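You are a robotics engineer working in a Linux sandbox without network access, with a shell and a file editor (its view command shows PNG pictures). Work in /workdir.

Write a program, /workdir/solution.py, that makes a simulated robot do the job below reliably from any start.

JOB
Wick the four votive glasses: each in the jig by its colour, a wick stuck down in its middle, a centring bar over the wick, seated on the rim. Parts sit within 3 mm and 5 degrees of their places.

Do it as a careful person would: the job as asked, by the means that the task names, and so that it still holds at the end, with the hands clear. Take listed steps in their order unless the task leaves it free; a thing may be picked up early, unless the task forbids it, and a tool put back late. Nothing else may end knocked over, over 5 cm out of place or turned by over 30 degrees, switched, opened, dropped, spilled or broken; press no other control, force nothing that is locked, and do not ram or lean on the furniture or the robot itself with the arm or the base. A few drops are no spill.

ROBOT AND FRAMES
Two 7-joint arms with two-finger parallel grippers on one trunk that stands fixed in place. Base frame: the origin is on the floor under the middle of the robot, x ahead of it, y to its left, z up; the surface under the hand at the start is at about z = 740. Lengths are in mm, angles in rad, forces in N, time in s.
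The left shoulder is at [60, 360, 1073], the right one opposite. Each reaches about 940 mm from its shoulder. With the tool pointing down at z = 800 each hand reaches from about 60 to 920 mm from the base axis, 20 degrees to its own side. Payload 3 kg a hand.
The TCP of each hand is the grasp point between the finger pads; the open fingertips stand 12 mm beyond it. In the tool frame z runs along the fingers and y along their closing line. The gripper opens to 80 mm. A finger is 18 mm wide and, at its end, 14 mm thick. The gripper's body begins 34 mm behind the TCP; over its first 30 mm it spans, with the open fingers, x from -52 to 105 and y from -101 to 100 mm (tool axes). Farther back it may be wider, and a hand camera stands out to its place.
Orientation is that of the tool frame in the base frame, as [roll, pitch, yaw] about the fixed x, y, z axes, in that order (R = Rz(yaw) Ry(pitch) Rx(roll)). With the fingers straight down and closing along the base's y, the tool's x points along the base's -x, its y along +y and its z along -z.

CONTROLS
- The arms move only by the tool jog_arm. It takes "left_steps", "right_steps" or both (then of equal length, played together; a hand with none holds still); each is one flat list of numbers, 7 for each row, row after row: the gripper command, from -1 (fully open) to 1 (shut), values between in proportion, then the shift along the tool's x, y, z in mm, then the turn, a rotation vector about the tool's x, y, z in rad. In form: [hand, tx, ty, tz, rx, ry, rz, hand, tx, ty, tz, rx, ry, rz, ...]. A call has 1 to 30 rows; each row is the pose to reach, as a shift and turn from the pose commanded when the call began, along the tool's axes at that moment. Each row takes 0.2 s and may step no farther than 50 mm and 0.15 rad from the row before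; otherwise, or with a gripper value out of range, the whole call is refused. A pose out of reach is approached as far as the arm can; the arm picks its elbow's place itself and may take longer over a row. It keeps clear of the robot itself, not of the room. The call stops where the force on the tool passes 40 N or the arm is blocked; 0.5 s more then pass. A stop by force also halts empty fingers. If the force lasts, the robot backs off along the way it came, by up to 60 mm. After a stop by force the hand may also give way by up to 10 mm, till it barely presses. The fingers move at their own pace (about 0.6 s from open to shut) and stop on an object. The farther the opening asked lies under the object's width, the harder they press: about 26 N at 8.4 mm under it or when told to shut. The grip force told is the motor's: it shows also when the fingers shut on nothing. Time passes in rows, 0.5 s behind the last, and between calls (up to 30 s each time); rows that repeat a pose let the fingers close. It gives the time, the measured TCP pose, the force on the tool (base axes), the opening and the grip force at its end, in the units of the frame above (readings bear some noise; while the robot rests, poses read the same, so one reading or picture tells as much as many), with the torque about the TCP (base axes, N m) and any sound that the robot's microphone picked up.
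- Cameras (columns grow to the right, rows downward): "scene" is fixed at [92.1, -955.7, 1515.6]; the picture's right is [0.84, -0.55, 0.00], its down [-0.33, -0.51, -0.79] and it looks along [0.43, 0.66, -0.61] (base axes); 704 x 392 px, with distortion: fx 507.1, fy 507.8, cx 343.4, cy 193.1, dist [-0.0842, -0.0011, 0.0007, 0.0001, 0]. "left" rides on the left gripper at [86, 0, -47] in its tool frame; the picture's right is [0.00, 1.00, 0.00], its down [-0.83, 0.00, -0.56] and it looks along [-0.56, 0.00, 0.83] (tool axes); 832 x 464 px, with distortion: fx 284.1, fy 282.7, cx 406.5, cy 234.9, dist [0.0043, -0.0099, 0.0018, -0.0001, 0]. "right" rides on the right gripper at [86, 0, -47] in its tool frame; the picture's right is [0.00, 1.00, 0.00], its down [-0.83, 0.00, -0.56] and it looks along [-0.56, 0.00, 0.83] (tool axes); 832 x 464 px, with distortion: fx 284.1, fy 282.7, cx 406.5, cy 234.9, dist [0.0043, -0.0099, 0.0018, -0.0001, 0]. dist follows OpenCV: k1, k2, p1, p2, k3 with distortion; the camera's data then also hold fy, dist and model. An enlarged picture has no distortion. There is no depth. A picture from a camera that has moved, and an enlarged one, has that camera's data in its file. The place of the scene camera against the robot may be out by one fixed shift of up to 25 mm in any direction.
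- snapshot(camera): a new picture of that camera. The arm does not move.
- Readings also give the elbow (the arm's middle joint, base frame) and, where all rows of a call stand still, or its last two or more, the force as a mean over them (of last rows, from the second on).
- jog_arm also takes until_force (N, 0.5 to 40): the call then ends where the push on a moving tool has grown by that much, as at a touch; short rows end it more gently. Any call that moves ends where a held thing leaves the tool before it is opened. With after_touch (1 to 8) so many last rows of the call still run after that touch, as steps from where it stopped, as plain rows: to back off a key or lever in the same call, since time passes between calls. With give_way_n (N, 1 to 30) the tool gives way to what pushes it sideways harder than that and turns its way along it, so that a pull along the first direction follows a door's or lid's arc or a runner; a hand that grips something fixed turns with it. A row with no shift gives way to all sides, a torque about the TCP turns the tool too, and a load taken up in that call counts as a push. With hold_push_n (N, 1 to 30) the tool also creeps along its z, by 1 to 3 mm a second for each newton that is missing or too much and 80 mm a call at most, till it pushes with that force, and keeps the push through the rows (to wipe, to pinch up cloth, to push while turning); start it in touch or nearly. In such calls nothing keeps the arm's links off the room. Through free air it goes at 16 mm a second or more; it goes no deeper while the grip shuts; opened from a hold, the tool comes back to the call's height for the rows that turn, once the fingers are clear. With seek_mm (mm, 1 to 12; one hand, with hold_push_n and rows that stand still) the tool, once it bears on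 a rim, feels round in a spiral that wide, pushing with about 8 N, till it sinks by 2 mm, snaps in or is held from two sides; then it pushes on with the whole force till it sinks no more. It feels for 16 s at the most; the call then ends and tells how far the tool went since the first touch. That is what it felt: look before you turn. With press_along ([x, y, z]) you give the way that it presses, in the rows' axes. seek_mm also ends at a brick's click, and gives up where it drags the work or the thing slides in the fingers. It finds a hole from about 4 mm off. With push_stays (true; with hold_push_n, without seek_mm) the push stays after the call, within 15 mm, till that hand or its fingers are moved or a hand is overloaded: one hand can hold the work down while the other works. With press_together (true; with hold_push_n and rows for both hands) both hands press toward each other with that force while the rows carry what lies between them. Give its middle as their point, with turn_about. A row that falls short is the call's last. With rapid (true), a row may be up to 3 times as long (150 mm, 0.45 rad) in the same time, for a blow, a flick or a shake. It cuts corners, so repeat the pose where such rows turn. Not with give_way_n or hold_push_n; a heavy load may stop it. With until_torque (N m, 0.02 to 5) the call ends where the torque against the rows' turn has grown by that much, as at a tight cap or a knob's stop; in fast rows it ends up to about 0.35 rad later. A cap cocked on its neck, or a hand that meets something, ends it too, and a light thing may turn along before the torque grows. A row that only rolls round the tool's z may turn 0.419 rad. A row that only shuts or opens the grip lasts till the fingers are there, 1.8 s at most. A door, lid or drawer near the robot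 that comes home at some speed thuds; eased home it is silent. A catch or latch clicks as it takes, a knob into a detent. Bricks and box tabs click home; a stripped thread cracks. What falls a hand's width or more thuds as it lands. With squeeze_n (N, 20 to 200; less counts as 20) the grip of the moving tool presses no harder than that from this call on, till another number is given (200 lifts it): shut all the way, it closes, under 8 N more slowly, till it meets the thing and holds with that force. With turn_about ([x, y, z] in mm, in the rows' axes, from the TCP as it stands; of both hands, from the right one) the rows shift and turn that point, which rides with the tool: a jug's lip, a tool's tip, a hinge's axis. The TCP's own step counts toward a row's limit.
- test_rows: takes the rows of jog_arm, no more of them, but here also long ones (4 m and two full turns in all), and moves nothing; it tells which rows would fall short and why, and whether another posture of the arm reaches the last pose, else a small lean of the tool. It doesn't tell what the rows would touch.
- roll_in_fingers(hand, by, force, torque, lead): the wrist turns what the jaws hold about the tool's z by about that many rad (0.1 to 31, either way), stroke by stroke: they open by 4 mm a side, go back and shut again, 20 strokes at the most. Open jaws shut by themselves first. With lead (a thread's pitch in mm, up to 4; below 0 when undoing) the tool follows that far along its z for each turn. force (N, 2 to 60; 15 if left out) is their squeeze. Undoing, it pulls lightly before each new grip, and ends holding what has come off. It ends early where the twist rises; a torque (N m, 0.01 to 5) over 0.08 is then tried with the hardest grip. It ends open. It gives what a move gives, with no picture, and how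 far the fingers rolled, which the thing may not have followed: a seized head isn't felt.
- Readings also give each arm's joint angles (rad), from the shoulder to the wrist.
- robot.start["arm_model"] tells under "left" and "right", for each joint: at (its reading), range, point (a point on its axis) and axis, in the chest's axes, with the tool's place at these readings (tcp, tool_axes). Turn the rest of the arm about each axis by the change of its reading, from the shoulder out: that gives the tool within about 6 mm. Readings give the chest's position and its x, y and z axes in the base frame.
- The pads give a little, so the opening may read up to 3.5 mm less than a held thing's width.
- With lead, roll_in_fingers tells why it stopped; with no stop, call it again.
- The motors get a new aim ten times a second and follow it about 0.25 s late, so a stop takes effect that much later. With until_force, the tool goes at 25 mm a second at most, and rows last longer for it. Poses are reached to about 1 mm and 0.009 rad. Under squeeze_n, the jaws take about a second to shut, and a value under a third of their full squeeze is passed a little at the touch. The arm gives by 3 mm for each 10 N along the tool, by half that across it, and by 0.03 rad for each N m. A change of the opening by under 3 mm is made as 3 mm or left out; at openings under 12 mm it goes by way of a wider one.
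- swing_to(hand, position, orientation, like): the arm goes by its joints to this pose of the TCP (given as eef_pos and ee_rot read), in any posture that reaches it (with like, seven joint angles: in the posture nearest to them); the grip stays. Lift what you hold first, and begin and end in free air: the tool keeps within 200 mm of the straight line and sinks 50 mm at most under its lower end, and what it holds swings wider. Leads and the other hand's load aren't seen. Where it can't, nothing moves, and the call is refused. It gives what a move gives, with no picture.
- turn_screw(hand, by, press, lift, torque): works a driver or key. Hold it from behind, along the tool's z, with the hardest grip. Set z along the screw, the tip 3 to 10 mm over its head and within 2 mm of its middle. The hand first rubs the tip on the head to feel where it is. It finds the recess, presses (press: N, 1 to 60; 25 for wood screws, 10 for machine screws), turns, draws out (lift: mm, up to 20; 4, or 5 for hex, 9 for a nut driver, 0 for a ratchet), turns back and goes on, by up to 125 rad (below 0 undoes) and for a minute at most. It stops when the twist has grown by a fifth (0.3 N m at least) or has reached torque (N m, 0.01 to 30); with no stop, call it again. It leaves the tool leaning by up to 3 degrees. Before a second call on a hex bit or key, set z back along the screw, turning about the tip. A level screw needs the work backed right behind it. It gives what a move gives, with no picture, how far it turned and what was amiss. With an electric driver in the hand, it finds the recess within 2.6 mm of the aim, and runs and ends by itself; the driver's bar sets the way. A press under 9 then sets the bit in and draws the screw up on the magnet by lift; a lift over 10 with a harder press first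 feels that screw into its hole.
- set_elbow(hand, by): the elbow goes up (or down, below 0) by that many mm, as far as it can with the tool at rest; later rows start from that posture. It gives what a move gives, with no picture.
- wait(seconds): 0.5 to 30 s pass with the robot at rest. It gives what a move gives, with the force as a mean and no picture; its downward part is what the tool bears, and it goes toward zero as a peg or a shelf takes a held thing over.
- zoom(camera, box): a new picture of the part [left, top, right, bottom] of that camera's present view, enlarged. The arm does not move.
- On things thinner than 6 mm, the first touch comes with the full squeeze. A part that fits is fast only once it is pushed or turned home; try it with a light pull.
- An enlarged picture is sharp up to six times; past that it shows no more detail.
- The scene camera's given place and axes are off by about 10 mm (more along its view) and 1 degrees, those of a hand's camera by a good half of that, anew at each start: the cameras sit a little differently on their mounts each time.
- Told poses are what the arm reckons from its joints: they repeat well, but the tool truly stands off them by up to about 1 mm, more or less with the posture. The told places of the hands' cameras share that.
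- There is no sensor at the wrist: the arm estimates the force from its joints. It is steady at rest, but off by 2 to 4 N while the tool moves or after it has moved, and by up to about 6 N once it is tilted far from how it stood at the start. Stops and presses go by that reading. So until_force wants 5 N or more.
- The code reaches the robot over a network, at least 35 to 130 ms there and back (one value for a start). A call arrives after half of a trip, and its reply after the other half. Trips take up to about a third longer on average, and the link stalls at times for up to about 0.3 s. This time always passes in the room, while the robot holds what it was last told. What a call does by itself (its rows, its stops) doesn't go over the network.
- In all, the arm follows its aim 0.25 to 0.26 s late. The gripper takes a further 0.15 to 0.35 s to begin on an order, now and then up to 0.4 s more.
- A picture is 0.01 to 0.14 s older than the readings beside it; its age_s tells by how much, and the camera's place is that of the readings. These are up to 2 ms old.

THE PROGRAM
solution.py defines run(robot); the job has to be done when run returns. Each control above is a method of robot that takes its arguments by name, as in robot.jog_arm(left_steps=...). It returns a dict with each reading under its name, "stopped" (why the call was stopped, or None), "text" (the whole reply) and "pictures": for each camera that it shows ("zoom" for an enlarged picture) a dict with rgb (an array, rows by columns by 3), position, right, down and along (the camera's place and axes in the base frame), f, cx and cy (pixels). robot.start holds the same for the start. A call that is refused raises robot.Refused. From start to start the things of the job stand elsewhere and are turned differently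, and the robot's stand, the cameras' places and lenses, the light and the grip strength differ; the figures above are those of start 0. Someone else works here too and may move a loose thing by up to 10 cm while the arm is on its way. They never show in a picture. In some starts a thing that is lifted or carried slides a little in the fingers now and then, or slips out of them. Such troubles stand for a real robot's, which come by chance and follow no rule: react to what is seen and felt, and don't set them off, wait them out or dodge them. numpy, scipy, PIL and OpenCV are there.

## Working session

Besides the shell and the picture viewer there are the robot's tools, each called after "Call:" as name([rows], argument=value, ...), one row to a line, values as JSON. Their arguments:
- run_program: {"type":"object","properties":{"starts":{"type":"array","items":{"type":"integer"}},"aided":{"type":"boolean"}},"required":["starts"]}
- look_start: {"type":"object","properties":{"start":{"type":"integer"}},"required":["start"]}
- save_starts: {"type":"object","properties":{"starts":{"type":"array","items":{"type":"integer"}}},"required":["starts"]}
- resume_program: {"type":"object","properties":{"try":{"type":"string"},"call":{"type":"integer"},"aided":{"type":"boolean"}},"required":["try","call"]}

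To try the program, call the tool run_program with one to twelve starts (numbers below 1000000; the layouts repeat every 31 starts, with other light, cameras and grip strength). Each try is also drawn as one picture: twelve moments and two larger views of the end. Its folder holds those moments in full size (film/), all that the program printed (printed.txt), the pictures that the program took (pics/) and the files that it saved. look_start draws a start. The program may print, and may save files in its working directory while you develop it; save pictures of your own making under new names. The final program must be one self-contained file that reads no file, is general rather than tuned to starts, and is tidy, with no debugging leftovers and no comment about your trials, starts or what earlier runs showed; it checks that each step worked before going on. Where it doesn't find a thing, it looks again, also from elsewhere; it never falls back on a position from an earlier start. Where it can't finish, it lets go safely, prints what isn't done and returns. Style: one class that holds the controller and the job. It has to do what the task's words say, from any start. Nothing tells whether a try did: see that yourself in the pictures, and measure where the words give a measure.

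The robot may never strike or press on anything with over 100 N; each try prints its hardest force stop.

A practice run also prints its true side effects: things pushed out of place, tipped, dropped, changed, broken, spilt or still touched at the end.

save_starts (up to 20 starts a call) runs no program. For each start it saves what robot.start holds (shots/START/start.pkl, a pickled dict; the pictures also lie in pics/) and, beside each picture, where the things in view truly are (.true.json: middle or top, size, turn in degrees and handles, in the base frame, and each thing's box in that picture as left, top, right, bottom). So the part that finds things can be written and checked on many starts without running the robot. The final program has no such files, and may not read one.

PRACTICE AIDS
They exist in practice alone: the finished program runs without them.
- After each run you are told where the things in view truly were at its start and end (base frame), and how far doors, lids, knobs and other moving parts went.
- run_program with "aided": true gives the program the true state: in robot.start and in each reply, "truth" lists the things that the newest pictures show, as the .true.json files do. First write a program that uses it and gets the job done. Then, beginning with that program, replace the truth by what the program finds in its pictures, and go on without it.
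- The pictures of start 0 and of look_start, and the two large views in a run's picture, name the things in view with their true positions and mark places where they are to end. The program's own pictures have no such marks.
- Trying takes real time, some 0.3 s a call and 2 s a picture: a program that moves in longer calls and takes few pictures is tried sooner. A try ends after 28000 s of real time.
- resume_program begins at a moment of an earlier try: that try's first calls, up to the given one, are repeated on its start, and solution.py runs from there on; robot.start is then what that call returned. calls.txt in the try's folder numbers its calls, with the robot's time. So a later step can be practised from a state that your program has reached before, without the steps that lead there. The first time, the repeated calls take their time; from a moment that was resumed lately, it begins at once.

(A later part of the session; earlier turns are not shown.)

Call:
run_program(starts=[422,423,424,425,426,427,428,429,430,431,432,433], aided=true)

```text
start 422: the program ran to its end; ended at 491 s after 255 calls; force stops 0; side effects: none; picture: runs/025_start422/film.png
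truly, at the start (base frame, mm): green votive glass middle [741.0, 220.0, 771.0], turned -64.0 degrees; votive wick middle [679.0, -405.0, 790.0], turned -77.0 degrees; centring bar middle [470.0, -425.0, 748.0], turned 23.0 degrees; pink votive glass middle [476.0, 30.0, 771.0], turned -152.0 degrees; votive wick middle [731.0, -392.0, 790.0], turned -77.0 degrees; centring bar middle [545.0, -527.0, 748.0], turned -71.0 degrees; blue votive glass middle [548.0, 207.0, 771.0], turned -39.0 degrees; votive wick middle [784.0, -380.0, 790.0], turned -77.0 degrees; centring bar middle [719.0, -510.0, 748.0], turned -68.0 degrees; yellow votive glass middle [723.0, 43.0, 771.0], turned 12.0 degrees; votive wick middle [837.0, -368.0, 790.0], turned -77.0 degrees; centring bar middle [883.0, -566.0, 748.0], turned -70.0 degrees
truly, at the end (base frame, mm): green votive glass middle [621.0, -27.0, 779.0], turned -83.0 degrees; votive wick middle [679.0, -405.0, 790.0], turned -77.0 degrees; centring bar middle [470.0, -425.0, 748.0], turned 23.0 degrees; pink votive glass middle [621.0, -111.0, 779.0], turned 94.0 degrees; votive wick middle [731.0, -392.0, 790.0], turned -77.0 degrees; centring bar middle [545.0, -527.0, 748.0], turned -71.0 degrees; blue votive glass middle [620.0, -195.0, 779.0], turned 13.0 degrees; votive wick middle [784.0, -380.0, 790.0], turned -77.0 degrees; centring bar middle [719.0, -510.0, 748.0], turned -68.0 degrees; yellow votive glass middle [620.0, -278.0, 779.0], turned -120.0 degrees; votive wick middle [837.0, -368.0, 790.0], turned -77.0 degrees; centring bar middle [883.0, -566.0, 748.0], turned -70.0 degrees; release board middle [757.0, -386.0, 742.0], turned -77.0 degrees; leaflet middle [935.0, -47.0, 873.0], turned -86.0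 degrees
Trying again: dropped pink.
Trying again: dropped yellow.
Trying again: dropped blue.
Trying again: dropped green.
Trying again: a glass is no longer where it was seen.
Trying again: a glass is no longer where it was seen.
Trying again: the yellow glass does not sit in its pocket.
Trying again: a glass is no longer where it was seen.
Giving up: a glass is no longer where it was seen.
Not done at the yellow pocket: glass in the jig, wick stuck down, bar on the rim.

start 423: the program ran to its end; ended at 384 s after 199 calls; force stops 0; side effects: none; picture: runs/025_start423/film.png
truly, at the start (base frame, mm): green votive glass middle [800.0, 133.0, 771.0], turned 122.0 degrees; votive wick middle [504.0, -532.0, 790.0], turned -76.0 degrees; centring bar middle [480.0, -634.0, 748.0], turned 98.0 degrees; pink votive glass middle [478.0, -164.0, 771.0], turned 43.0 degrees; votive wick middle [556.0, -519.0, 790.0], turned -76.0 degrees; centring bar middle [750.0, -529.0, 748.0], turned -97.0 degrees; blue votive glass middle [541.0, 135.0, 771.0], turned 18.0 degrees; votive wick middle [608.0, -505.0, 790.0], turned -76.0 degrees; centring bar middle [616.0, -679.0, 748.0], turned -95.0 degrees; yellow votive glass middle [759.0, -56.0, 771.0], turned 9.0 degrees; votive wick middle [660.0, -492.0, 790.0], turned -76.0 degrees; centring bar middle [824.0, -623.0, 748.0], turned -120.0 degrees; release board middle [581.0, -512.0, 742.0], turned -76.0 degrees
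truly, at the end (base frame, mm): green votive glass middle [620.0, -128.0, 779.0], turned 111.0 degrees; votive wick middle [504.0, -532.0, 790.0], turned -76.0 degrees; centring bar middle [480.0, -634.0, 748.0], turned 98.0 degrees; pink votive glass middle [621.0, -211.0, 779.0], turned 124.0 degrees; votive wick middle [556.0, -519.0, 790.0], turned -76.0 degrees; centring bar middle [750.0, -529.0, 748.0], turned -97.0 degrees; blue votive glass middle [621.0, -295.0, 779.0], turned -50.0 degrees; votive wick middle [608.0, -505.0, 790.0], turned -76.0 degrees; centring bar middle [616.0, -679.0, 748.0], turned -95.0 degrees; yellow votive glass middle [621.0, -380.0, 779.0], turned -1.0 degrees; votive wick middle [660.0, -492.0, 790.0], turned -76.0 degrees; centring bar middle [824.0, -623.0, 748.0], turned -120.0 degrees; release board middle [581.0, -512.0, 742.0], turned -76.0 degrees; leaflet middle [919.0, -349.0, 873.0], turned -86.0 degrees
Trying again: dropped pink.
Trying again: dropped blue.
Trying again: dropped yellow.
Trying again: a glass is no longer where it was seen.
Trying again: dropped green.
All four glasses are wicked.

start 424: the program ran to its end; ended at 448 s after 232 calls; force stops 0; side effects: none; picture: runs/025_start424/film.png
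truly, at the start (base frame, mm): green votive glass middle [691.0, 216.0, 771.0], turned -8.0 degrees; votive wick middle [675.0, -331.0, 790.0], turned -93.0 degrees; centring bar middle [557.0, -407.0, 748.0], turned 115.0 degrees; pink votive glass middle [573.0, 133.0, 771.0], turned 143.0 degrees; votive wick middle [729.0, -334.0, 790.0], turned -93.0 degrees; centring bar middle [629.0, -593.0, 748.0], turned 13.0 degrees; blue votive glass middle [459.0, 246.0, 771.0], turned 40.0 degrees; votive wick middle [783.0, -338.0, 790.0], turned -93.0 degrees; centring bar middle [805.0, -500.0, 748.0], turned -123.0 degrees; yellow votive glass middle [698.0, 106.0, 771.0], turned 66.0 degrees; votive wick middle [837.0, -341.0, 790.0], turned -93.0 degrees; centring bar middle [727.0, -597.0, 748.0], turned -10.0 degrees
truly, at the end (base frame, mm): 
Trying again: dropped blue.
Trying again: dropped pink.
Trying again: dropped green.
Trying again: dropped yellow.
Trying again: the yellow glass does not sit in its pocket.
Trying again: a glass is no longer where it was seen.
Trying again: a glass is no longer where it was seen.
Trying again: a glass is no longer where it was seen.
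Giving up: a glass is no longer where it was seen.
Not done at the yellow pocket: glass in the jig, wick stuck down, bar on the rim.

start 425: the program ran to its end; ended at 311 s after 170 calls; force stops 0; side effects: vo yellow is still touched; picture: runs/025_start425/film.png
truly, at the start (base frame, mm): green votive glass middle [789.0, 242.0, 771.0], turned -10.0 degrees; votive wick middle [708.0, -419.0, 790.0], turned -84.0 degrees; centring bar middle [562.0, -411.0, 748.0], turned -173.0 degrees; pink votive glass middle [533.0, 64.0, 771.0], turned -66.0 degrees; votive wick middle [762.0, -413.0, 790.0], turned -84.0 degrees; centring bar middle [507.0, -553.0, 748.0], turned -57.0 degrees; blue votive glass middle [573.0, 154.0, 771.0], turned -29.0 degrees; votive wick middle [816.0, -407.0, 790.0], turned -84.0 degrees; centring bar middle [811.0, -528.0, 748.0], turned -97.0 degrees; yellow votive glass middle [762.0, 36.0, 771.0], turned 161.0 degrees; votive wick middle [869.0, -401.0, 790.0], turned -84.0 degrees; centring bar middle [672.0, -508.0, 748.0], turned -122.0 degrees
truly, at the end (base frame, mm): green votive glass middle [620.0, -27.0, 779.0], turned -32.0 degrees; votive wick middle [708.0, -419.0, 790.0], turned -84.0 degrees; centring bar middle [537.0, -425.0, 748.0], turned 117.0 degrees; pink votive glass middle [621.0, -111.0, 779.0], turned -81.0 degrees; votive wick middle [762.0, -413.0, 790.0], turned -84.0 degrees; centring bar middle [507.0, -553.0, 748.0], turned -57.0 degrees; blue votive glass middle [620.0, -195.0, 779.0], turned -83.0 degrees; votive wick middle [816.0, -407.0, 790.0], turned -84.0 degrees; centring bar middle [811.0, -528.0, 748.0], turned -97.0 degrees; yellow votive glass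 middle [552.0, -395.0, 860.0], turned 93.0 degrees; votive wick middle [869.0, -401.0, 790.0], turned -84.0 degrees; centring bar middle [672.0, -508.0, 748.0], turned -122.0 degrees; release board middle [788.0, -410.0, 742.0], turned -84.0 degrees
Trying again: dropped pink.
Trying again: dropped blue.
Trying again: dropped green.
Trying again: dropped yellow.
Trying again: the right arm did not get there (it fell short).
Trying again: the right arm did not get there (it fell short).
Trying again: the right arm did not get there (it fell short).
Giving up: the right arm did not get there (it fell short).
Could not withdraw: the right arm did not get there (it fell short).
Not done at the yellow pocket: glass in the jig, wick stuck down, bar on the rim.

start 426: the program ran to its end; ended at 531 s after 269 calls; force stops 0; side effects: none; picture: runs/025_start426/film.png
truly, at the start (base frame, mm): green votive glass middle [684.0, 254.0, 771.0], turned 45.0 degrees; votive wick middle [629.0, -353.0, 790.0], turned -87.0 degrees; centring bar middle [514.0, -364.0, 748.0], turned -95.0 degrees; pink votive glass middle [519.0, 44.0, 771.0], turned 148.0 degrees; votive wick middle [683.0, -351.0, 790.0], turned -87.0 degrees; centring bar middle [641.0, -536.0, 748.0], turned -112.0 degrees; blue votive glass middle [460.0, 306.0, 771.0], turned -12.0 degrees; votive wick middle [737.0, -348.0, 790.0], turned -87.0 degrees; centring bar middle [718.0, -444.0, 748.0], turned -94.0 degrees; yellow votive glass middle [768.0, 163.0, 771.0], turned -73.0 degrees; votive wick middle [791.0, -346.0, 790.0], turned -87.0 degrees; centring bar middle [791.0, -503.0, 748.0], turned 48.0 degrees; release board middle [709.0, -350.0, 742.0], turned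 -87.0 degrees
truly, at the end (base frame, mm): 
Trying again: dropped pink.
Trying again: dropped blue.
Trying again: a glass slipped out of the fingers.
Trying again: dropped green.
Trying again: dropped yellow.
Trying again: a glass slipped out of the fingers.
Trying again: a glass is no longer where it was seen.
Trying again: a glass is no longer where it was seen.
Trying again: a glass is no longer where it was seen.
Giving up: a glass is no longer where it was seen.
Not done at the pink pocket: glass in the jig, wick stuck down, bar on the rim.
Not done at the green pocket: glass in the jig, wick stuck down, bar on the rim.

start 427: the program ran to its end; ended at 684 s after 429 calls; force stops 0; side effects: none; picture: runs/025_start427/film.png
truly, at the start (base frame, mm): green votive glass middle [767.0, 32.0, 771.0], turned -55.0 degrees; votive wick middle [604.0, -571.0, 790.0], turned -87.0 degrees; centring bar middle [667.0, -748.0, 748.0], turned 109.0 degrees; pink votive glass middle [633.0, 18.0, 771.0], turned -57.0 degrees; votive wick middle [658.0, -569.0, 790.0], turned -87.0 degrees; centring bar middle [849.0, -569.0, 748.0], turned -124.0 degrees; blue votive glass middle [757.0, 125.0, 771.0], turned -29.0 degrees; votive wick middle [712.0, -566.0, 790.0], turned -87.0 degrees; centring bar middle [735.0, -713.0, 748.0], turned -106.0 degrees; yellow votive glass middle [740.0, -83.0, 771.0], turned 15.0 degrees; votive wick middle [766.0, -564.0, 790.0], turned -87.0 degrees; centring bar middle [816.0, -786.0, 748.0], turned 47.0 degrees; release board middle [684.0, -567.0, 742.0], turned -87.0 degrees
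truly, at the end (base frame, mm): green votive glass middle [604.0, -64.0, 771.0], turned -53.0 degrees; votive wick middle [604.0, -571.0, 790.0], turned -87.0 degrees; centring bar middle [667.0, -748.0, 748.0], turned 109.0 degrees; pink votive glass middle [730.0, -185.0, 783.0], turned -49.0 degrees; votive wick middle [658.0, -569.0, 790.0], turned -87.0 degrees; centring bar middle [849.0, -569.0, 748.0], turned -124.0 degrees; blue votive glass middle [757.0, 125.0, 771.0], turned -29.0 degrees; votive wick middle [712.0, -566.0, 790.0], turned -87.0 degrees; centring bar middle [735.0, -713.0, 748.0], turned -106.0 degrees; yellow votive glass middle [721.0, -429.0, 779.0], turned -15.0 degrees; votive wick middle [766.0, -564.0, 790.0], turned -87.0 degrees; centring bar middle [816.0, -786.0, 748.0], turned 47.0 degrees; leaflet middle [997.0, -204.0, 873.0], turned -100.0 degrees
Trying again: dropped pink.
Trying again: dropped yellow.
Trying again: dropped green.
Giving up: too many steps had to be repeated.
Not done at the blue pocket: glass in the jig, wick stuck down, bar on the rim.
Not done at the pink pocket: glass in the jig, wick stuck down, bar on the rim.
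Not done at the green pocket: glass in the jig, wick stuck down, bar on the rim.

start 428: the program ran to its end; ended at 1005 s after 479 calls; force stops 0; side effects: none; picture: runs/025_start428/film.png
truly, at the start (base frame, mm): green votive glass middle [849.0, 92.0, 771.0], turned -101.0 degrees; votive wick middle [562.0, -401.0, 790.0], turned -100.0 degrees; centring bar middle [451.0, -628.0, 748.0], turned 118.0 degrees; pink votive glass middle [472.0, 29.0, 771.0], turned -67.0 degrees; votive wick middle [615.0, -410.0, 790.0], turned -100.0 degrees; centring bar middle [659.0, -521.0, 748.0], turned -95.0 degrees; blue votive glass middle [590.0, 107.0, 771.0], turned 79.0 degrees; votive wick middle [668.0, -419.0, 790.0], turned -100.0 degrees; centring bar middle [737.0, -529.0, 748.0], turned -98.0 degrees; yellow votive glass middle [727.0, 63.0, 771.0], turned -22.0 degrees; votive wick middle [721.0, -428.0, 790.0], turned -100.0 degrees; centring bar middle [698.0, -639.0, 748.0], turned 78.0 degrees; leaflet middle [916.0, -183.0, 873.0], turned -90.0 degrees; release board middle [641.0, -415.0, 742.0], turned -100.0 degrees
truly, at the end (base frame, mm): green votive glass middle [609.0, -31.0, 783.0], turned -111.0 degrees; votive wick middle [562.0, -401.0, 790.0], turned -100.0 degrees; centring bar middle [451.0, -628.0, 748.0], turned 118.0 degrees; pink votive glass middle [620.0, -112.0, 779.0], turned -78.0 degrees; votive wick middle [615.0, -410.0, 790.0], turned -100.0 degrees; centring bar middle [659.0, -521.0, 748.0], turned -95.0 degrees; votive wick middle [668.0, -419.0, 790.0], turned -100.0 degrees; centring bar middle [737.0, -529.0, 748.0], turned -98.0 degrees; yellow votive glass middle [620.0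, -279.0, 779.0], turned -93.0 degrees; votive wick middle [721.0, -428.0, 790.0], turned -100.0 degrees; centring bar middle [698.0, -639.0, 748.0], turned 78.0 degrees; tin lid middle [680.0, -946.0, 746.0], turned -90.0 degrees; candle tin middle [680.0, -1041.0, 760.0], turned -90.0 degrees
truly, parts that move: dial turns from 0 (shut) to 355 (open) degrees: 0 at the start, 0 to 0 on the way, 0 at the end; top right drawer slides from 0 (shut) to 475 (open) mm: 0 at the start, 0 to 0 on the way, 0 at the end
Trying again: dropped pink.
Trying again: dropped blue.
Trying again: dropped yellow.
Trying again: dropped green.
Trying again: no glass was found within reach.
Trying again: the right arm did not get there (it fell short).
Trying again: the right arm did not get there (it fell short).
Trying again: the right arm did not get there (it fell short).
Giving up: the right arm did not get there (it fell short).
Not done at the blue pocket: glass in the jig, wick stuck down, bar on the rim.
Not done at the green pocket: glass in the jig, wick stuck down, bar on the rim.

start 429: the program ran to its end; ended at 592 s after 295 calls; force stops 0; side effects: none; picture: runs/025_start429/film.png
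truly, at the start (base frame, mm): green votive glass middle [720.0, 123.0, 771.0], turned 27.0 degrees; votive wick middle [600.0, -573.0, 790.0], turned -90.0 degrees; centring bar middle [447.0, -584.0, 748.0], turned -5.0 degrees; pink votive glass middle [431.0, -66.0, 771.0], turned -33.0 degrees; votive wick middle [654.0, -573.0, 790.0], turned -90.0 degrees; centring bar middle [632.0, -658.0, 748.0], turned -4.0 degrees; blue votive glass middle [550.0, -36.0, 771.0], turned -80.0 degrees; votive wick middle [708.0, -573.0, 790.0], turned -90.0 degrees; centring bar middle [731.0, -667.0, 748.0], turned -94.0 degrees; yellow votive glass middle [641.0, -4.0, 771.0], turned 3.0 degrees; votive wick middle [762.0, -573.0, 790.0], turned -90.0 degrees; centring bar middle [851.0, -753.0, 748.0], turned 51.0 degrees; leaflet middle [823.0, -307.0, 873.0], turned -91.0 degrees; release board middle [680.0, -573.0, 742.0], turned -90.0 degrees; top right drawer middle [725.0, 628.0, 778.0], slid to 0.0 (shut 0.0, open 475.0); dial middle [840.0, 650.0, 958.0], turned to 0.0 degrees (shut 0.0, open 355.0)
truly, at the end (base frame, mm): green votive glass middle [576.0, -46.0, 767.0], turned 40.0 degrees; votive wick middle [600.0, -573.0, 790.0], turned -90.0 degrees; centring bar middle [447.0, -584.0, 748.0], turned -5.0 degrees; pink votive glass middle [620.0, -261.0, 779.0], turned -120.0 degrees; votive wick middle [654.0, -573.0, 790.0], turned -90.0 degrees; centring bar middle [632.0, -658.0, 748.0], turned -4.0 degrees; blue votive glass middle [620.0, -345.0, 779.0], turned 0.0 degrees; votive wick middle [708.0, -573.0, 790.0], turned -90.0 degrees; centring bar middle [731.0, -667.0, 748.0], turned -94.0 degrees; yellow votive glass middle [680.0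, -98.0, 766.0], turned 43.0 degrees; votive wick middle [762.0, -573.0, 790.0], turned -90.0 degrees; centring bar middle [851.0, -753.0, 748.0], turned 51.0 degrees; leaflet middle [823.0, -307.0, 873.0], turned -91.0 degrees; release board middle [680.0, -573.0, 742.0], turned -90.0 degrees
truly, parts that move: top right drawer slides from 0 (shut) to 475 (open) mm: 0 at the start, 0 to 0 on the way, 0 at the end; dial turns from 0 (shut) to 355 (open) degrees: 0 at the start, 0 to 0 on the way, 0 at the end
Trying again: a glass is no longer where it was seen.
Trying again: dropped pink.
Trying again: dropped blue.
Trying again: dropped yellow.
Trying again: dropped green.
Trying again: a glass is no longer where it was seen.
Trying again: the pink glass does not sit in its pocket.
Trying again: a glass is no longer where it was seen.
Giving up: a glass is no longer where it was seen.
Not done at the yellow pocket: glass in the jig, wick stuck down, bar on the rim.
Not done at the pink pocket: glass in the jig, wick stuck down, bar on the rim.
Not done at the green pocket: glass in the jig, wick stuck down, bar on the rim.

start 430: the program ran to its end; ended at 409 s after 208 calls; force stops 0; side effects: none; picture: runs/025_start430/film.png
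truly, at the start (base frame, mm): green votive glass middle [890.0, 46.0, 771.0], turned 38.0 degrees; votive wick middle [686.0, -585.0, 790.0], turned -83.0 degrees; centring bar middle [443.0, -499.0, 748.0], turned -57.0 degrees; pink votive glass middle [539.0, -40.0, 771.0], turned -11.0 degrees; votive wick middle [740.0, -578.0, 790.0], turned -83.0 degrees; centring bar middle [637.0, -722.0, 748.0], turned -123.0 degrees; blue votive glass middle [678.0, 70.0, 771.0], turned 27.0 degrees; votive wick middle [793.0, -572.0, 790.0], turned -83.0 degrees; centring bar middle [623.0, -620.0, 748.0], turned -96.0 degrees; yellow votive glass middle [659.0, -47.0, 771.0], turned -167.0 degrees; votive wick middle [847.0, -565.0, 790.0], turned -83.0 degrees; centring bar middle [686.0, -816.0, 748.0], turned -35.0 degrees; leaflet middle [898.0, -246.0, 873.0], turned -90.0 degrees; release board middle [766.0, -575.0, 742.0], turned -83.0 degrees
truly, at the end (base frame, mm): green votive glass middle [621.0, -176.0, 779.0], turned -2.0 degrees; votive wick middle [686.0, -585.0, 790.0], turned -83.0 degrees; centring bar middle [443.0, -499.0, 748.0], turned -57.0 degrees; pink votive glass middle [621.0, -260.0, 779.0], turned -110.0 degrees; votive wick middle [740.0, -578.0, 790.0], turned -83.0 degrees; centring bar middle [637.0, -722.0, 748.0], turned -123.0 degrees; blue votive glass middle [621.0, -345.0, 779.0], turned -3.0 degrees; votive wick middle [793.0, -572.0, 790.0], turned -83.0 degrees; centring bar middle [623.0, -620.0, 748.0], turned -96.0 degrees; yellow votive glass middle [736.0, -11.0, 767.0], turned 113.0 degrees; votive wick middle [847.0, -565.0, 790.0], turned -83.0 degrees; centring bar middle [686.0, -816.0, 748.0], turned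 -35.0 degrees; leaflet middle [898.0, -246.0, 873.0], turned -90.0 degrees
Trying again: dropped pink.
Trying again: dropped yellow.
Trying again: dropped blue.
Trying again: a glass is no longer where it was seen.
Trying again: dropped green.
Trying again: a glass is no longer where it was seen.
Trying again: a glass is no longer where it was seen.
Giving up: a glass is no longer where it was seen.
Not done at the yellow pocket: glass in the jig, wick stuck down, bar on the rim.

start 431: the program ran to its end; ended at 522 s after 274 calls; force stops 0; side effects: none; picture: runs/025_start431/film.png
truly, at the start (base frame, mm): green votive glass middle [671.0, 211.0, 771.0], turned -166.0 degrees; votive wick middle [609.0, -354.0, 790.0], turned -73.0 degrees; centring bar middle [523.0, -401.0, 748.0], turned 132.0 degrees; pink votive glass middle [437.0, 106.0, 771.0], turned 53.0 degrees; votive wick middle [661.0, -337.0, 790.0], turned -73.0 degrees; centring bar middle [645.0, -511.0, 748.0], turned -99.0 degrees; blue votive glass middle [480.0, 272.0, 771.0], turned -116.0 degrees; votive wick middle [712.0, -321.0, 790.0], turned -73.0 degrees; centring bar middle [777.0, -510.0, 748.0], turned -98.0 degrees; yellow votive glass middle [738.0, -44.0, 771.0], turned -2.0 degrees; votive wick middle [764.0, -305.0, 790.0], turned -73.0 degrees; centring bar middle [825.0, -382.0, 748.0], turned 90.0 degrees; release board middle [685.0, -330.0, 742.0], turned -73.0 degrees; leaflet middle [949.0, -76.0, 873.0], turned -87.0 degrees
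truly, at the end (base frame, mm): green votive glass middle [620.0, 23.0, 779.0], turned 176.0 degrees; votive wick middle [609.0, -354.0, 790.0], turned -73.0 degrees; centring bar middle [523.0, -401.0, 748.0], turned 132.0 degrees; pink votive glass middle [621.0, -61.0, 779.0], turned 55.0 degrees; votive wick middle [661.0, -337.0, 790.0], turned -73.0 degrees; centring bar middle [645.0, -511.0, 748.0], turned -99.0 degrees; blue votive glass middle [621.0, -145.0, 779.0], turned 148.0 degrees; votive wick middle [712.0, -321.0, 790.0], turned -73.0 degrees; centring bar middle [777.0, -510.0, 748.0], turned -98.0 degrees; yellow votive glass middle [621.0, -229.0, 779.0], turned 8.0 degrees; votive wick middle [764.0, -305.0, 790.0], turned -73.0 degrees; centring bar middle [825.0, -382.0, 748.0], turned 90.0 degrees; release board middle [685.0, -330.0, 742.0], turned -73.0 degrees; leaflet middle [949.0, -76.0, 873.0], turned -87.0 degrees
Trying again: a glass is no longer where it was seen.
Trying again: dropped pink.
Trying again: dropped blue.
Trying again: dropped green.
Trying again: dropped yellow.
Trying again: a glass is no longer where it was seen.
All four glasses are wicked.

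start 432: the program ran to its end; ended at 336 s after 182 calls; force stops 0; side effects: none; picture: runs/025_start432/film.png
truly, at the start (base frame, mm): green votive glass middle [762.0, 144.0, 771.0], turned -155.0 degrees; votive wick middle [630.0, -401.0, 790.0], turned -96.0 degrees; centring bar middle [592.0, -503.0, 748.0], turned 31.0 degrees; pink votive glass middle [498.0, -19.0, 771.0], turned -55.0 degrees; votive wick middle [684.0, -407.0, 790.0], turned -96.0 degrees; centring bar middle [668.0, -566.0, 748.0], turned -69.0 degrees; blue votive glass middle [763.0, 243.0, 771.0], turned -86.0 degrees; votive wick middle [738.0, -412.0, 790.0], turned -96.0 degrees; centring bar middle [859.0, -483.0, 748.0], turned -77.0 degrees; yellow votive glass middle [769.0, 41.0, 771.0], turned 2.0 degrees; votive wick middle [791.0, -418.0, 790.0], turned -96.0 degrees; centring bar middle [780.0, -638.0, 748.0], turned -14.0 degrees; release board middle [710.0, -409.0, 742.0], turned -96.0 degrees; leaflet middle [991.0, -165.0, 873.0], turned -84.0 degrees
truly, at the end (base frame, mm): green votive glass middle [671.0, -27.0, 779.0], turned -167.0 degrees; votive wick middle [630.0, -401.0, 790.0], turned -96.0 degrees; centring bar middle [592.0, -503.0, 748.0], turned 31.0 degrees; pink votive glass middle [670.0, -111.0, 779.0], turned -47.0 degrees; votive wick middle [684.0, -407.0, 790.0], turned -96.0 degrees; centring bar middle [668.0, -566.0, 748.0], turned -69.0 degrees; blue votive glass middle [671.0, -195.0, 779.0], turned -135.0 degrees; votive wick middle [738.0, -412.0, 790.0], turned -96.0 degrees; centring bar middle [859.0, -483.0, 748.0], turned -77.0 degrees; yellow votive glass middle [670.0, -280.0, 779.0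], turned -38.0 degrees; votive wick middle [791.0, -418.0, 790.0], turned -96.0 degrees; centring bar middle [780.0, -638.0, 748.0], turned -14.0 degrees; release board middle [710.0, -409.0, 742.0], turned -96.0 degrees; leaflet middle [991.0, -165.0, 873.0], turned -84.0 degrees
Trying again: dropped pink.
Trying again: dropped green.
Trying again: dropped blue.
Trying again: dropped yellow.
All four glasses are wicked.

start 433: the program ran to its end; ended at 367 s after 196 calls; force stops 0; side effects: none; picture: runs/025_start433/film.png
truly, at the start (base frame, mm): green votive glass middle [695.0, 102.0, 771.0], turned 136.0 degrees; votive wick middle [696.0, -468.0, 790.0], turned -84.0 degrees; centring bar middle [574.0, -455.0, 748.0], turned 170.0 degrees; pink votive glass middle [432.0, -113.0, 771.0], turned 112.0 degrees; votive wick middle [750.0, -463.0, 790.0], turned -84.0 degrees; centring bar middle [533.0, -603.0, 748.0], turned -82.0 degrees; blue votive glass middle [594.0, 189.0, 771.0], turned -131.0 degrees; votive wick middle [803.0, -457.0, 790.0], turned -84.0 degrees; centring bar middle [630.0, -548.0, 748.0], turned -92.0 degrees; yellow votive glass middle [705.0, -54.0, 771.0], turned 77.0 degrees; votive wick middle [857.0, -451.0, 790.0], turned -84.0 degrees; centring bar middle [720.0, -583.0, 748.0], turned 174.0 degrees; leaflet middle [908.0, -151.0, 873.0], turned -74.0 degrees; release board middle [776.0, -460.0, 742.0], turned -84.0 degrees
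truly, at the end (base frame, mm): green votive glass middle [622.0, -69.0, 782.0], turned 133.0 degrees; votive wick middle [696.0, -468.0, 790.0], turned -84.0 degrees; centring bar middle [574.0, -455.0, 748.0], turned 170.0 degrees; pink votive glass middle [620.0, -161.0, 779.0], turned 104.0 degrees; votive wick middle [750.0, -463.0, 790.0], turned -84.0 degrees; centring bar middle [533.0, -603.0, 748.0], turned -82.0 degrees; blue votive glass middle [620.0, -245.0, 779.0], turned 145.0 degrees; votive wick middle [803.0, -457.0, 790.0], turned -84.0 degrees; centring bar middle [630.0, -548.0, 748.0], turned -92.0 degrees; yellow votive glass middle [621.0, -329.0, 779.0], turned 107.0 degrees; votive wick middle [857.0, -451.0, 790.0], turned -84.0 degrees; centring bar middle [720.0, -583.0, 748.0], turned 174.0 degrees; leaflet middle [908.0, -151.0, 873.0], turned -74.0 degrees
Trying again: dropped pink.
Trying again: dropped green.
Trying again: dropped yellow.
Trying again: dropped blue.
Trying again: a glass is no longer where it was seen.
Trying again: the left arm did not get there (it fell short).
Trying again: the left arm did not get there (it fell short).
Trying again: the left arm did not get there (it fell short).
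Giving up: the left arm did not get there (it fell short).
Not done at the green pocket: glass in the jig, wick stuck down, bar on the rim.
```

```bash
cd /workdir; for s in 422 423 424 425 426 427 428 429 430 431 432 433; do echo "== $s"; grep -E "STRAY|DROP|SETBACK" runs/025_start$s/log.txt | cut -c1-200; done
```

```text
== 422
[52 86.1s r147] DROP 4
[53 88.2s r150] SETBACK seat_glass dropped pink
[63 102.8s r189] STRAY pink [57, 60, 63] (array([452.23, -39.61, 767.97]), 'tilt 91') true ([454.0, -39.0, 767.0], 90) cpu 10.7
[68 121.3s r204] DROP 5
[69 123.6s r207] SETBACK seat_glass dropped yellow
[79 138.1s r254] STRAY yellow [73, 76, 79] (array([750.3 , -32.99, 766.83]), 'tilt 89') true ([749.0, -34.0, 767.0], 90) cpu 10.6
[86 160.5s r271] DROP 8
[88 164.0s r276] SETBACK set_aside dropped blue
[100 181.8s r308] STRAY blue [94, 97, 100] (array([507.45, -49.72, 770.44]), 'tilt 0') true ([508.0, -50.0, 771.0], 0) cpu 10.6
[121 226.0s r371] DROP 3
[122 227.9s r374] SETBACK seat_glass dropped green
[132 241.4s r409] STRAY green [126, 129, 132] (array([697.3 , 136.08, 770.94]), 'tilt 0') true ([697.0, 136.0, 771.0], 0) cpu 10.0
[149 277.8s r451] SETBACK pick a glass is no longer where it was seen
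[159 292.1s r480] STRAY pink [153, 156, 159] (array([434.33, -56.11, 766.76]), 'tilt 90') true ([434.0, -56.0, 767.0], 90) cpu 10.7
[205 378.5s r590] SETBACK pick a glass is no longer where it was seen
[215 393.7s r617] STRAY yellow [209, 212, 215] (array([481.73, -33.93, 767.31]), 'tilt 0') true ([482.0, -34.0, 771.0], 180) cpu 10.4
[229 434.4s r677] SETBACK seat_glass the yellow glass does not sit in its pocket
[239 449.4s r705] STRAY yellow [233, 236, 239] (array([ 619.98, -278.66,  781.09]), 'tilt 0') true ([620.0, -278.0, 779.0], 180) cpu 10.5
[241 461.9s r715] SETBACK pick a glass is no longer where it was seen
[252 477.6s r740] STRAY yellow [246, 249, 252] (array([ 619.92, -278.81,  781.27]), 'tilt 0') true ([620.0, -278.0, 779.0], 180) cpu 9.9
[254 489.9s r750] SETBACK pick a glass is no longer where it was seen
== 423
[51 84.7s r126] DROP 5
[52 87.0s r129] SETBACK seat_glass dropped pink
[62 101.9s r195] STRAY pink [56, 59, 62] (array([ 633.04, -210.66,  784.38]), 'tilt 55') true ([633.0, -210.0, 784.0], 59) cpu 11.0
[69 125.2s r215] DROP 3
[70 127.1s r219] SETBACK set_aside dropped blue
[80 141.2s r256] STRAY blue [74, 77, 80] (array([505.4 ,  55.86, 770.18]), 'tilt 0') true ([507.0, 56.0, 771.0], 0) cpu 10.9
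[101 189.6s r310] DROP 3
[102 191.7s r313] SETBACK seat_glass dropped yellow
[111 205.4s r347] STRAY yellow [105, 108, 111] (array([759.19, -55.68, 770.49]), 'tilt 0') true ([759.0, -55.0, 771.0], 0) cpu 10.5
[130 247.7s r406] SETBACK pick a glass is no longer where it was seen
[140 261.8s r438] STRAY green [134, 137, 140] (array([779.3 ,  41.31, 770.81]), 'tilt 0') true ([781.0, 41.0, 771.0], 0) cpu 10.5
[145 281.6s r459] DROP 4
[146 283.8s r462] SETBACK seat_glass dropped green
[158 304.3s r526] STRAY green [152, 155, 158] (array([727.73, -20.09, 770.69]), 'tilt 0') true ([728.0, -20.0, 771.0], 0) cpu 11.4
== 424
[51 82.7s r124] DROP 7
[53 86.1s r129] SETBACK seat_glass dropped blue
[65 104.8s r199] STRAY blue [59, 62, 65] (array([534.89,  61.7 , 770.59]), 'tilt 0') true ([535.0, 61.0, 771.0], 0) cpu 11.1
[85 148.1s r249] DROP 4
[86 150.2s r252] SETBACK seat_glass dropped pink
[98 168.7s r302] STRAY pink [92, 95, 98] (array([593.69,  51.54, 792.54]), 'tilt 0') true ([594.0, 51.0, 793.0], 0) cpu 10.3
[117 209.1s r349] DROP 3
[118 211.3s r352] SETBACK seat_glass dropped green
[127 223.9s r388] STRAY green [121, 124, 127] (array([690.94, 216.73, 770.61]), 'tilt 0') true ([691.0, 216.0, 771.0], 0) cpu 10.6
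[148 268.2s r452] DROP 6
[149 270.8s r456] SETBACK seat_glass dropped yellow
[158 284.6s r504] STRAY yellow [152, 155, 158] (array([762.72, -17.69, 767.82]), 'tilt 90') true ([762.0, -17.0, 767.0], 90) cpu 10.3
[182 334.6s r571] SETBACK seat_glass the yellow glass does not sit in its pocket
[193 350.9s r604] STRAY yellow [187, 190, 193] (array([ 619.7 , -228.67,  781.48]), 'tilt 0') true [] cpu 10.0
[195 363.1s r615] SETBACK pick a glass is no longer where it was seen
[205 378.4s r655] STRAY yellow [199, 202, 205] (array([ 619.84, -228.57,  781.44]), 'tilt 0') true [] cpu 10.2
[207 390.9s r667] SETBACK pick a glass is no longer where it was seen
[217 406.1s r700] STRAY yellow [211, 214, 217] (array([ 619.91, -228.36,  781.39]), 'tilt 0') true [] cpu 10.3
[219 418.6s r711] SETBACK pick a glass is no longer where it was seen
[229 433.8s r741] STRAY yellow [223, 226, 229] (array([ 619.69, -228.64,  781.41]), 'tilt 0') true [] cpu 10.6
[231 446.7s r752] SETBACK pick a glass is no longer where it was seen
== 425
[52 83.1s r124] DROP 5
[53 85.3s r127] SETBACK seat_glass dropped pink
[65 103.5s r184] STRAY pink [59, 62, 65] (array([576.72, -17.86, 792.98]), 'tilt 0') true ([577.0, -18.0, 793.0], 0) cpu 11.0
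[84 144.4s r232] DROP 5
[85 146.8s r235] SETBACK set_aside dropped blue
[95 160.1s r280] STRAY blue [89, 92, 95] (array([479.52,  18.28, 770.34]), 'tilt 0') true ([480.0, 18.0, 771.0], 0) cpu 10.6
[117 205.6s r329] DROP 6
[118 208.0s r333] SETBACK seat_glass dropped green
[128 221.5s r377] STRAY green [122, 125, 128] (array([679.94,  68.  , 770.78]), 'tilt 0') true ([680.0, 68.0, 771.0], 0) cpu 10.5
[148 265.0s r439] DROP 8
[150 269.1s r445] SETBACK seat_glass dropped yellow
[159 282.5s r502] STRAY yellow [153, 156, 159] (array([ 610.76, -423.3 ,  769.03]), 'tilt 90') true ([610.0, -425.0, 767.0], 90) cpu 10.9
[166 306.9s r526] SETBACK set_aside the right arm did not get there (it fell short)
[167 307.9s r527] SETBACK recover the right arm did not get there (it fell short)
[168 308.9s r529] SETBACK recover the right arm did not get there (it fell short)
[169 309.9s r530] SETBACK recover the right arm did not get there (it fell short)
== 426
[57 88.8s r148] STRAY blue [51, 54, 57] (array([458.94, 305.95, 770.58]), 'tilt 0') true ([460.0, 306.0, 771.0], 0) cpu 10.9
[64 113.4s r168] DROP 5
[65 115.6s r171] SETBACK seat_glass dropped pink
[75 130.0s r216] STRAY pink [69, 72, 75] (array([540.7 , -11.62, 766.9 ]), 'tilt 90') true ([542.0, -12.0, 767.0], 90) cpu 10.9
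[81 151.9s r235] DROP 4
[82 154.4s r239] SETBACK set_aside dropped blue
[92 167.8s r284] STRAY blue [86, 89, 92] (array([457.  , 172.14, 770.02]), 'tilt 0') true ([458.0, 172.0, 771.0], 0) cpu 11.2
[98 189.2s r302] SETBACK set_aside a glass slipped out of the fingers
[108 202.6s r340] STRAY blue [102, 105, 108] (array([458.08, 171.78, 770.04]), 'tilt 0') true ([459.0, 172.0, 771.0], 0) cpu 10.1
[141 267.2s r433] DROP 6
[142 269.6s r439] SETBACK seat_glass dropped green
[152 283.1s r469] STRAY green [146, 149, 152] (array([693.54, 169.94, 768.56]), 'tilt 89') true ([694.0, 169.0, 767.0], 90) cpu 9.8
[157 302.8s r488] DROP 4
[158 305.0s r491] SETBACK set_aside dropped yellow
[167 317.4s r535] STRAY yellow [161, 164, 167] (array([766.54, 162.51, 770.51]), 'tilt 0') true ([767.0, 163.0, 771.0], 0) cpu 11.4
[186 361.7s r589] SETBACK seat_glass a glass slipped out of the fingers
[196 376.1s r618] STRAY yellow [190, 193, 196] (array([ 538.1 , -137.34,  770.75]), 'tilt 0') true ([539.0, -138.0, 771.0], 0) cpu 10.2
[212 411.3s r668] SETBACK pick a glass is no longer where it was seen
[224 431.0s r703] STRAY pink [218, 221, 224] (array([541.32, -12.46, 767.15]), 'tilt 91') true ([542.0, -12.0, 767.0], 90) cpu 10.8
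[244 476.1s r755] SETBACK pick a glass is no longer where it was seen
[254 490.8s r780] STRAY green [248, 251, 254] (array([ 491.75, -123.14,  768.83]), 'tilt 0') true [] cpu 10.0
[256 503.0s r789] SETBACK pick a glass is no longer where it was seen
[266 517.7s r814] STRAY green [260, 263, 266] (array([ 492.04, -123.28,  768.72]), 'tilt 0') true [] cpu 10.1
[268 530.0s r824] SETBACK pick a glass is no longer where it was seen
== 427
[50 86.7s r142] DROP 6
[51 89.1s r146] SETBACK seat_glass dropped pink
[61 103.7s r176] STRAY pink [55, 58, 61] (array([ 729.55, -185.3 ,  784.81]), 'tilt 56') true ([730.0, -185.0, 783.0], 61) cpu 10.8
[65 121.6s r190] DROP 3
[66 123.5s r192] SETBACK seat_glass dropped yellow
[75 136.7s r239] STRAY yellow [69, 72, 75] (array([747.7 , -84.92, 770.66]), 'tilt 0') true ([747.0, -85.0, 771.0], 0) cpu 10.8
[92 174.1s r282] DROP 6
[93 176.6s r286] SETBACK set_aside dropped green
[103 190.8s r317] STRAY green [97, 100, 103] (array([645.89, -41.42, 770.74]), 'tilt 0') true ([646.0, -41.0, 771.0], 0) cpu 10.6
== 428
[52 88.7s r128] DROP 4
[53 90.7s r130] SETBACK seat_glass dropped pink
[63 104.8s r191] STRAY pink [57, 60, 63] None true ([529.0, -32.0, 771.0], 0) cpu 11.1
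[84 152.9s r252] DROP 7
[86 156.2s r257] SETBACK seat_glass dropped blue
[95 169.0s r299] STRAY blue [89, 92, 95] None true ([110.0, 160.0, 72.0], 90) cpu 10.4
[121 222.4s r406] STRAY blue [115, 118, 121] None true ([110.0, 160.0, 72.0], 90) cpu 10.6
[147 271.8s r530] STRAY blue [141, 144, 147] None true ([110.0, 160.0, 72.0], 90) cpu 11.2
[174 327.6s r622] STRAY blue [168, 171, 174] (array([ 899.88, -824.93,  765.69]), 'tilt 18') true ([110.0, 160.0, 72.0], 90) cpu 10.7
[180 351.4s r650] DROP 8
[182 354.8s r657] SETBACK seat_glass dropped yellow
[192 368.6s r692] STRAY yellow [186, 189, 192] (array([ 654.19, -172.43,  792.64]), 'tilt 0') true ([654.0, -172.0, 793.0], 0) cpu 10.7
[211 408.8s r755] DROP 7
[213 412.0s r760] SETBACK seat_glass dropped green
[225 429.5s r793] STRAY green [219, 222, 225] None true ([609.0, -31.0, 783.0], 63) cpu 10.0
[252 481.9s r872] STRAY green [246, 249, 252] None true ([609.0, -31.0, 783.0], 63) cpu 10.3
[276 528.1s r944] STRAY green [270, 273, 276] (array([609.25, -30.71, 782.22]), 'tilt 64') true ([609.0, -31.0, 783.0], 63) cpu 10.0
[276 528.1s r944] SETBACK seat_glass no glass was found within reach
[280 546.0s r958] SETBACK search the right arm did not get there (it fell short)
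[306 585.7s r1011] STRAY blue [300, 303, 306] None true ([110.0, 160.0, 72.0], 90) cpu 9.9
[306 585.7s r1020] STRAY green [300, 303, 306] None true ([609.0, -31.0, 783.0], 63) cpu 9.8
[317 623.5s r1050] STRAY blue [311, 314, 317] None true ([110.0, 160.0, 72.0], 90) cpu 0.0
[317 623.5s r1060] STRAY green [311, 314, 317] None true ([609.0, -31.0, 783.0], 63) cpu 9.9
[334 663.6s r1098] SETBACK search the right arm did not get there (it fell short)
[360 703.8s r1153] STRAY blue [354, 357, 360] None true ([110.0, 160.0, 72.0], 90) cpu 10.1
[360 703.8s r1163] STRAY green [354, 357, 360] None true ([609.0, -31.0, 783.0], 63) cpu 10.0
[370 738.3s r1216] STRAY blue [364, 367, 370] None true ([110.0, 160.0, 72.0], 90) cpu 10.4
[370 738.3s r1226] STRAY green [364, 367, 370] None true ([609.0, -31.0, 783.0], 63) cpu 10.2
[389 788.2s r1290] SETBACK search the right arm did not get there (it fell short)
[415 828.1s r1358] STRAY blue [409, 412, 415] None true ([110.0, 160.0, 72.0], 90) cpu 11.7
[415 828.1s r1368] STRAY green [409, 412, 415] None true ([609.0, -31.0, 783.0], 63) cpu 10.3
[425 865.2s r1416] STRAY blue [419, 422, 425] None true ([110.0, 160.0, 72.0], 90) cpu 7.0
[425 865.2s r1422] STRAY green [419, 422, 425] None true ([609.0, -31.0, 783.0], 63) cpu 7.0
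[451 916.9s r1499] STRAY blue [445, 448, 451] None true ([110.0, 160.0, 72.0], 90) cpu 11.3
[451 916.9s r1510] STRAY green [445, 448, 451] None true ([609.0, -31.0, 783.0], 63) cpu 10.8
[461 955.7s r1557] STRAY blue [455, 458, 461] None true ([110.0, 160.0, 72.0], 90) cpu 10.4
[461 955.7s r1566] STRAY green [455, 458, 461] (array([609.24, -30.63, 782.08]), 'tilt 64') true ([609.0, -31.0, 783.0], 63) cpu 9.6
[479 1004.5s r1619] SETBACK search the right arm did not get there (it fell short)
== 429
[49 78.3s r123] SETBACK pick a glass is no longer where it was seen
[59 93.0s r183] STRAY pink [53, 56, 59] (array([ 503.25, -105.91,  771.11]), 'tilt 0') true ([503.0, -106.0, 771.0], 0) cpu 11.6
[64 112.7s r198] DROP 4
[65 114.6s r202] SETBACK seat_glass dropped pink
[75 129.1s r243] STRAY pink [69, 72, 75] (array([ 463.93, -199.72,  767.69]), 'tilt 91') true ([465.0, -199.0, 767.0], 90) cpu 10.9
[79 146.6s r256] DROP 5
[80 148.8s r259] SETBACK seat_glass dropped blue
[90 163.1s r300] STRAY blue [84, 87, 90] None true ([607.0, -228.0, 793.0], 0) cpu 10.8
[116 217.6s r383] STRAY blue [110, 113, 116] None true ([607.0, -228.0, 793.0], 0) cpu 10.2
[142 267.7s r490] STRAY blue [136, 139, 142] None true ([607.0, -228.0, 793.0], 0) cpu 11.2
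[168 321.3s r568] STRAY blue [162, 165, 168] None true ([607.0, -228.0, 793.0], 0) cpu 10.6
[172 340.1s r587] DROP 3
[173 341.9s r589] SETBACK seat_glass dropped yellow
[183 356.1s r628] STRAY yellow [177, 180, 183] (array([681.14, -97.43, 767.21]), 'tilt 90') true ([681.0, -97.0, 767.0], 90) cpu 10.2
[183 356.1s r639] STRAY blue [177, 180, 183] (array([ 610.79, -236.19,  787.58]), 'tilt 8') true ([607.0, -228.0, 793.0], 0) cpu 10.7
[190 389.1s r666] DROP 8
[192 392.5s r671] SETBACK seat_glass dropped green
[203 409.4s r704] STRAY green [197, 200, 203] (array([574.18, -46.52, 769.36]), 'tilt 91') true ([576.0, -46.0, 767.0], 90) cpu 10.6
[249 496.3s r804] SETBACK pick a glass is no longer where it was seen
[259 510.8s r830] STRAY pink [253, 256, 259] (array([ 488.43, -186.78,  768.66]), 'tilt 0') true ([489.0, -187.0, 771.0], 180) cpu 10.8
[270 537.2s r859] SETBACK seat_glass the pink glass does not sit in its pocket
[280 551.6s r883] STRAY pink [274, 277, 280] (array([ 620.08, -261.11,  781.54]), 'tilt 0') true ([620.0, -261.0, 779.0], 180) cpu 10.0
[282 564.0s r893] SETBACK pick a glass is no longer where it was seen
[292 578.3s r919] STRAY pink [286, 289, 292] (array([ 619.92, -261.18,  781.46]), 'tilt 0') true ([620.0, -261.0, 779.0], 180) cpu 10.1
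[294 590.8s r927] SETBACK pick a glass is no longer where it was seen
== 430
[51 87.3s r126] DROP 5
[52 89.5s r129] SETBACK seat_glass dropped pink
[62 103.8s r185] STRAY pink [56, 59, 62] (array([ 632.52, -176.61,  782.81]), 'tilt 60') true ([633.0, -177.0, 783.0], 61) cpu 10.9
[66 121.5s r199] DROP 4
[67 123.9s r202] SETBACK seat_glass dropped yellow
[76 137.1s r243] STRAY yellow [70, 73, 76] (array([737.58, -10.31, 767.47]), 'tilt 90') true ([736.0, -11.0, 767.0], 90) cpu 11.2
[80 155.2s r257] DROP 3
[81 157.9s r260] SETBACK seat_glass dropped blue
[91 173.0s r305] STRAY blue [85, 88, 91] (array([677.11,  71.45, 770.57]), 'tilt 0') true ([677.0, 71.0, 771.0], 0) cpu 10.6
[135 251.2s r427] SETBACK pick a glass is no longer where it was seen
[146 267.9s r482] STRAY yellow [140, 143, 146] (array([737.05, -10.25, 768.53]), 'tilt 93') true ([736.0, -11.0, 767.0], 90) cpu 11.2
[151 287.9s r498] DROP 5
[152 290.5s r501] SETBACK seat_glass dropped green
[163 309.4s r534] STRAY green [157, 160, 163] (array([872.85,  56.34, 770.62]), 'tilt 0') true ([873.0, 55.0, 771.0], 0) cpu 10.5
[181 348.4s r585] SETBACK pick a glass is no longer where it was seen
[192 365.2s r623] STRAY yellow [186, 189, 192] (array([737.23, -10.4 , 768.17]), 'tilt 93') true ([736.0, -11.0, 767.0], 90) cpu 10.6
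[194 378.3s r633] SETBACK pick a glass is no longer where it was seen
[205 394.8s r665] STRAY yellow [199, 202, 205] (array([737.15, -10.3 , 768.43]), 'tilt 93') true ([736.0, -11.0, 767.0], 90) cpu 10.3
[207 407.6s r676] SETBACK pick a glass is no longer where it was seen
== 431
[57 87.3s r181] STRAY blue [51, 54, 57] (array([480.63, 271.46, 769.93]), 'tilt 0') true ([480.0, 272.0, 771.0], 0) cpu 11.4
[61 106.0s r198] SETBACK pick a glass is no longer where it was seen
[74 126.1s r248] STRAY pink [68, 71, 74] (array([499.27,  51.83, 770.03]), 'tilt 0') true ([499.0, 52.0, 771.0], 0) cpu 10.6
[80 149.7s r266] DROP 4
[81 151.7s r269] SETBACK seat_glass dropped pink
[91 166.2s r313] STRAY pink [85, 88, 91] None true ([398.0, -54.0, 767.0], 90) cpu 10.5
[117 216.9s r392] STRAY pink [111, 114, 117] (array([397.33, -54.53, 767.29]), 'tilt 90') true ([398.0, -54.0, 767.0], 90) cpu 10.2
[123 238.8s r416] DROP 7
[125 242.1s r422] SETBACK seat_glass dropped blue
[137 260.1s r483] STRAY blue [131, 134, 137] (array([491.28, 153.97, 769.38]), 'tilt 90') true ([493.0, 155.0, 767.0], 90) cpu 11.3
[144 283.6s r502] DROP 4
[145 285.6s r505] SETBACK seat_glass dropped green
[155 298.8s r535] STRAY green [149, 152, 155] (array([651.22, 136.68, 771.21]), 'tilt 0') true ([651.0, 137.0, 771.0], 0) cpu 10.7
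[174 339.7s r585] DROP 6
[175 342.1s r589] SETBACK seat_glass dropped yellow
[185 356.6s r627] STRAY yellow [179, 182, 185] (array([ 650.06, -181.12,  792.71]), 'tilt 0') true ([650.0, -182.0, 793.0], 0) cpu 10.4
[204 397.3s r678] SETBACK pick a glass is no longer where it was seen
[215 413.6s r709] STRAY blue [209, 212, 215] (array([493.61, 155.47, 766.94]), 'tilt 91') true ([493.0, 155.0, 767.0], 90) cpu 10.4
== 432
[51 86.7s r135] DROP 3
[52 88.6s r137] SETBACK seat_glass dropped pink
[64 107.5s r169] STRAY pink [58, 61, 64] (array([511.34, -28.68, 770.72]), 'tilt 0') true ([512.0, -29.0, 771.0], 0) cpu 10.7
[83 148.3s r214] DROP 4
[84 151.1s r217] SETBACK seat_glass dropped green
[93 164.3s r260] STRAY green [87, 90, 93] (array([751.34, 116.25, 770.66]), 'tilt 0') true ([752.0, 117.0, 771.0], 0) cpu 10.8
[111 204.2s r303] DROP 4
[112 206.4s r307] SETBACK set_aside dropped blue
[122 220.1s r353] STRAY blue [116, 119, 122] (array([665.54, 139.84, 770.68]), 'tilt 0') true ([666.0, 140.0, 771.0], 0) cpu 10.4
[155 284.7s r439] DROP 8
[157 288.8s r444] SETBACK set_aside dropped yellow
[167 302.6s r484] STRAY yellow [161, 164, 167] (array([525.34,   4.76, 770.44]), 'tilt 0') true ([525.0, 6.0, 771.0], 0) cpu 10.6
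== 433
[52 89.2s r145] DROP 4
[53 91.2s r148] SETBACK seat_glass dropped pink
[65 109.2s r188] STRAY pink [59, 62, 65] (array([ 482.5 , -121.62,  770.28]), 'tilt 0') true ([483.0, -122.0, 771.0], 0) cpu 10.8
[83 148.2s r229] DROP 7
[85 151.4s r234] SETBACK seat_glass dropped green
[97 169.7s r279] STRAY green [91, 94, 97] (array([622.3 , -68.97, 783.98]), 'tilt 64') true ([622.0, -69.0, 782.0], 67) cpu 10.1
[102 188.8s r295] DROP 6
[103 191.5s r298] SETBACK seat_glass dropped yellow
[112 204.6s r346] STRAY yellow [106, 109, 112] (array([ 729.32, -136.19,  770.17]), 'tilt 0') true ([729.0, -136.0, 771.0], 0) cpu 10.3
[132 244.4s r402] DROP 3
[133 246.2s r405] SETBACK set_aside dropped blue
[143 259.7s r467] STRAY blue [137, 140, 143] (array([535.18,  98.26, 771.1 ]), 'tilt 0') true ([535.0, 99.0, 771.0], 0) cpu 11.3
[147 279.4s r483] SETBACK pick a glass is no longer where it was seen
[160 300.1s r516] STRAY blue [154, 157, 160] (array([461.35, 164.81, 770.37]), 'tilt 0') true ([462.0, 165.0, 771.0], 0) cpu 10.4
[192 363.0s r595] SETBACK pick the left arm did not get there (it fell short)
[193 363.9s r596] SETBACK pick the left arm did not get there (it fell short)
[195 366.0s r598] SETBACK pick the left arm did not get there (it fell short)
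[196 366.8s r599] SETBACK pick the left arm did not get there (it fell short)
```

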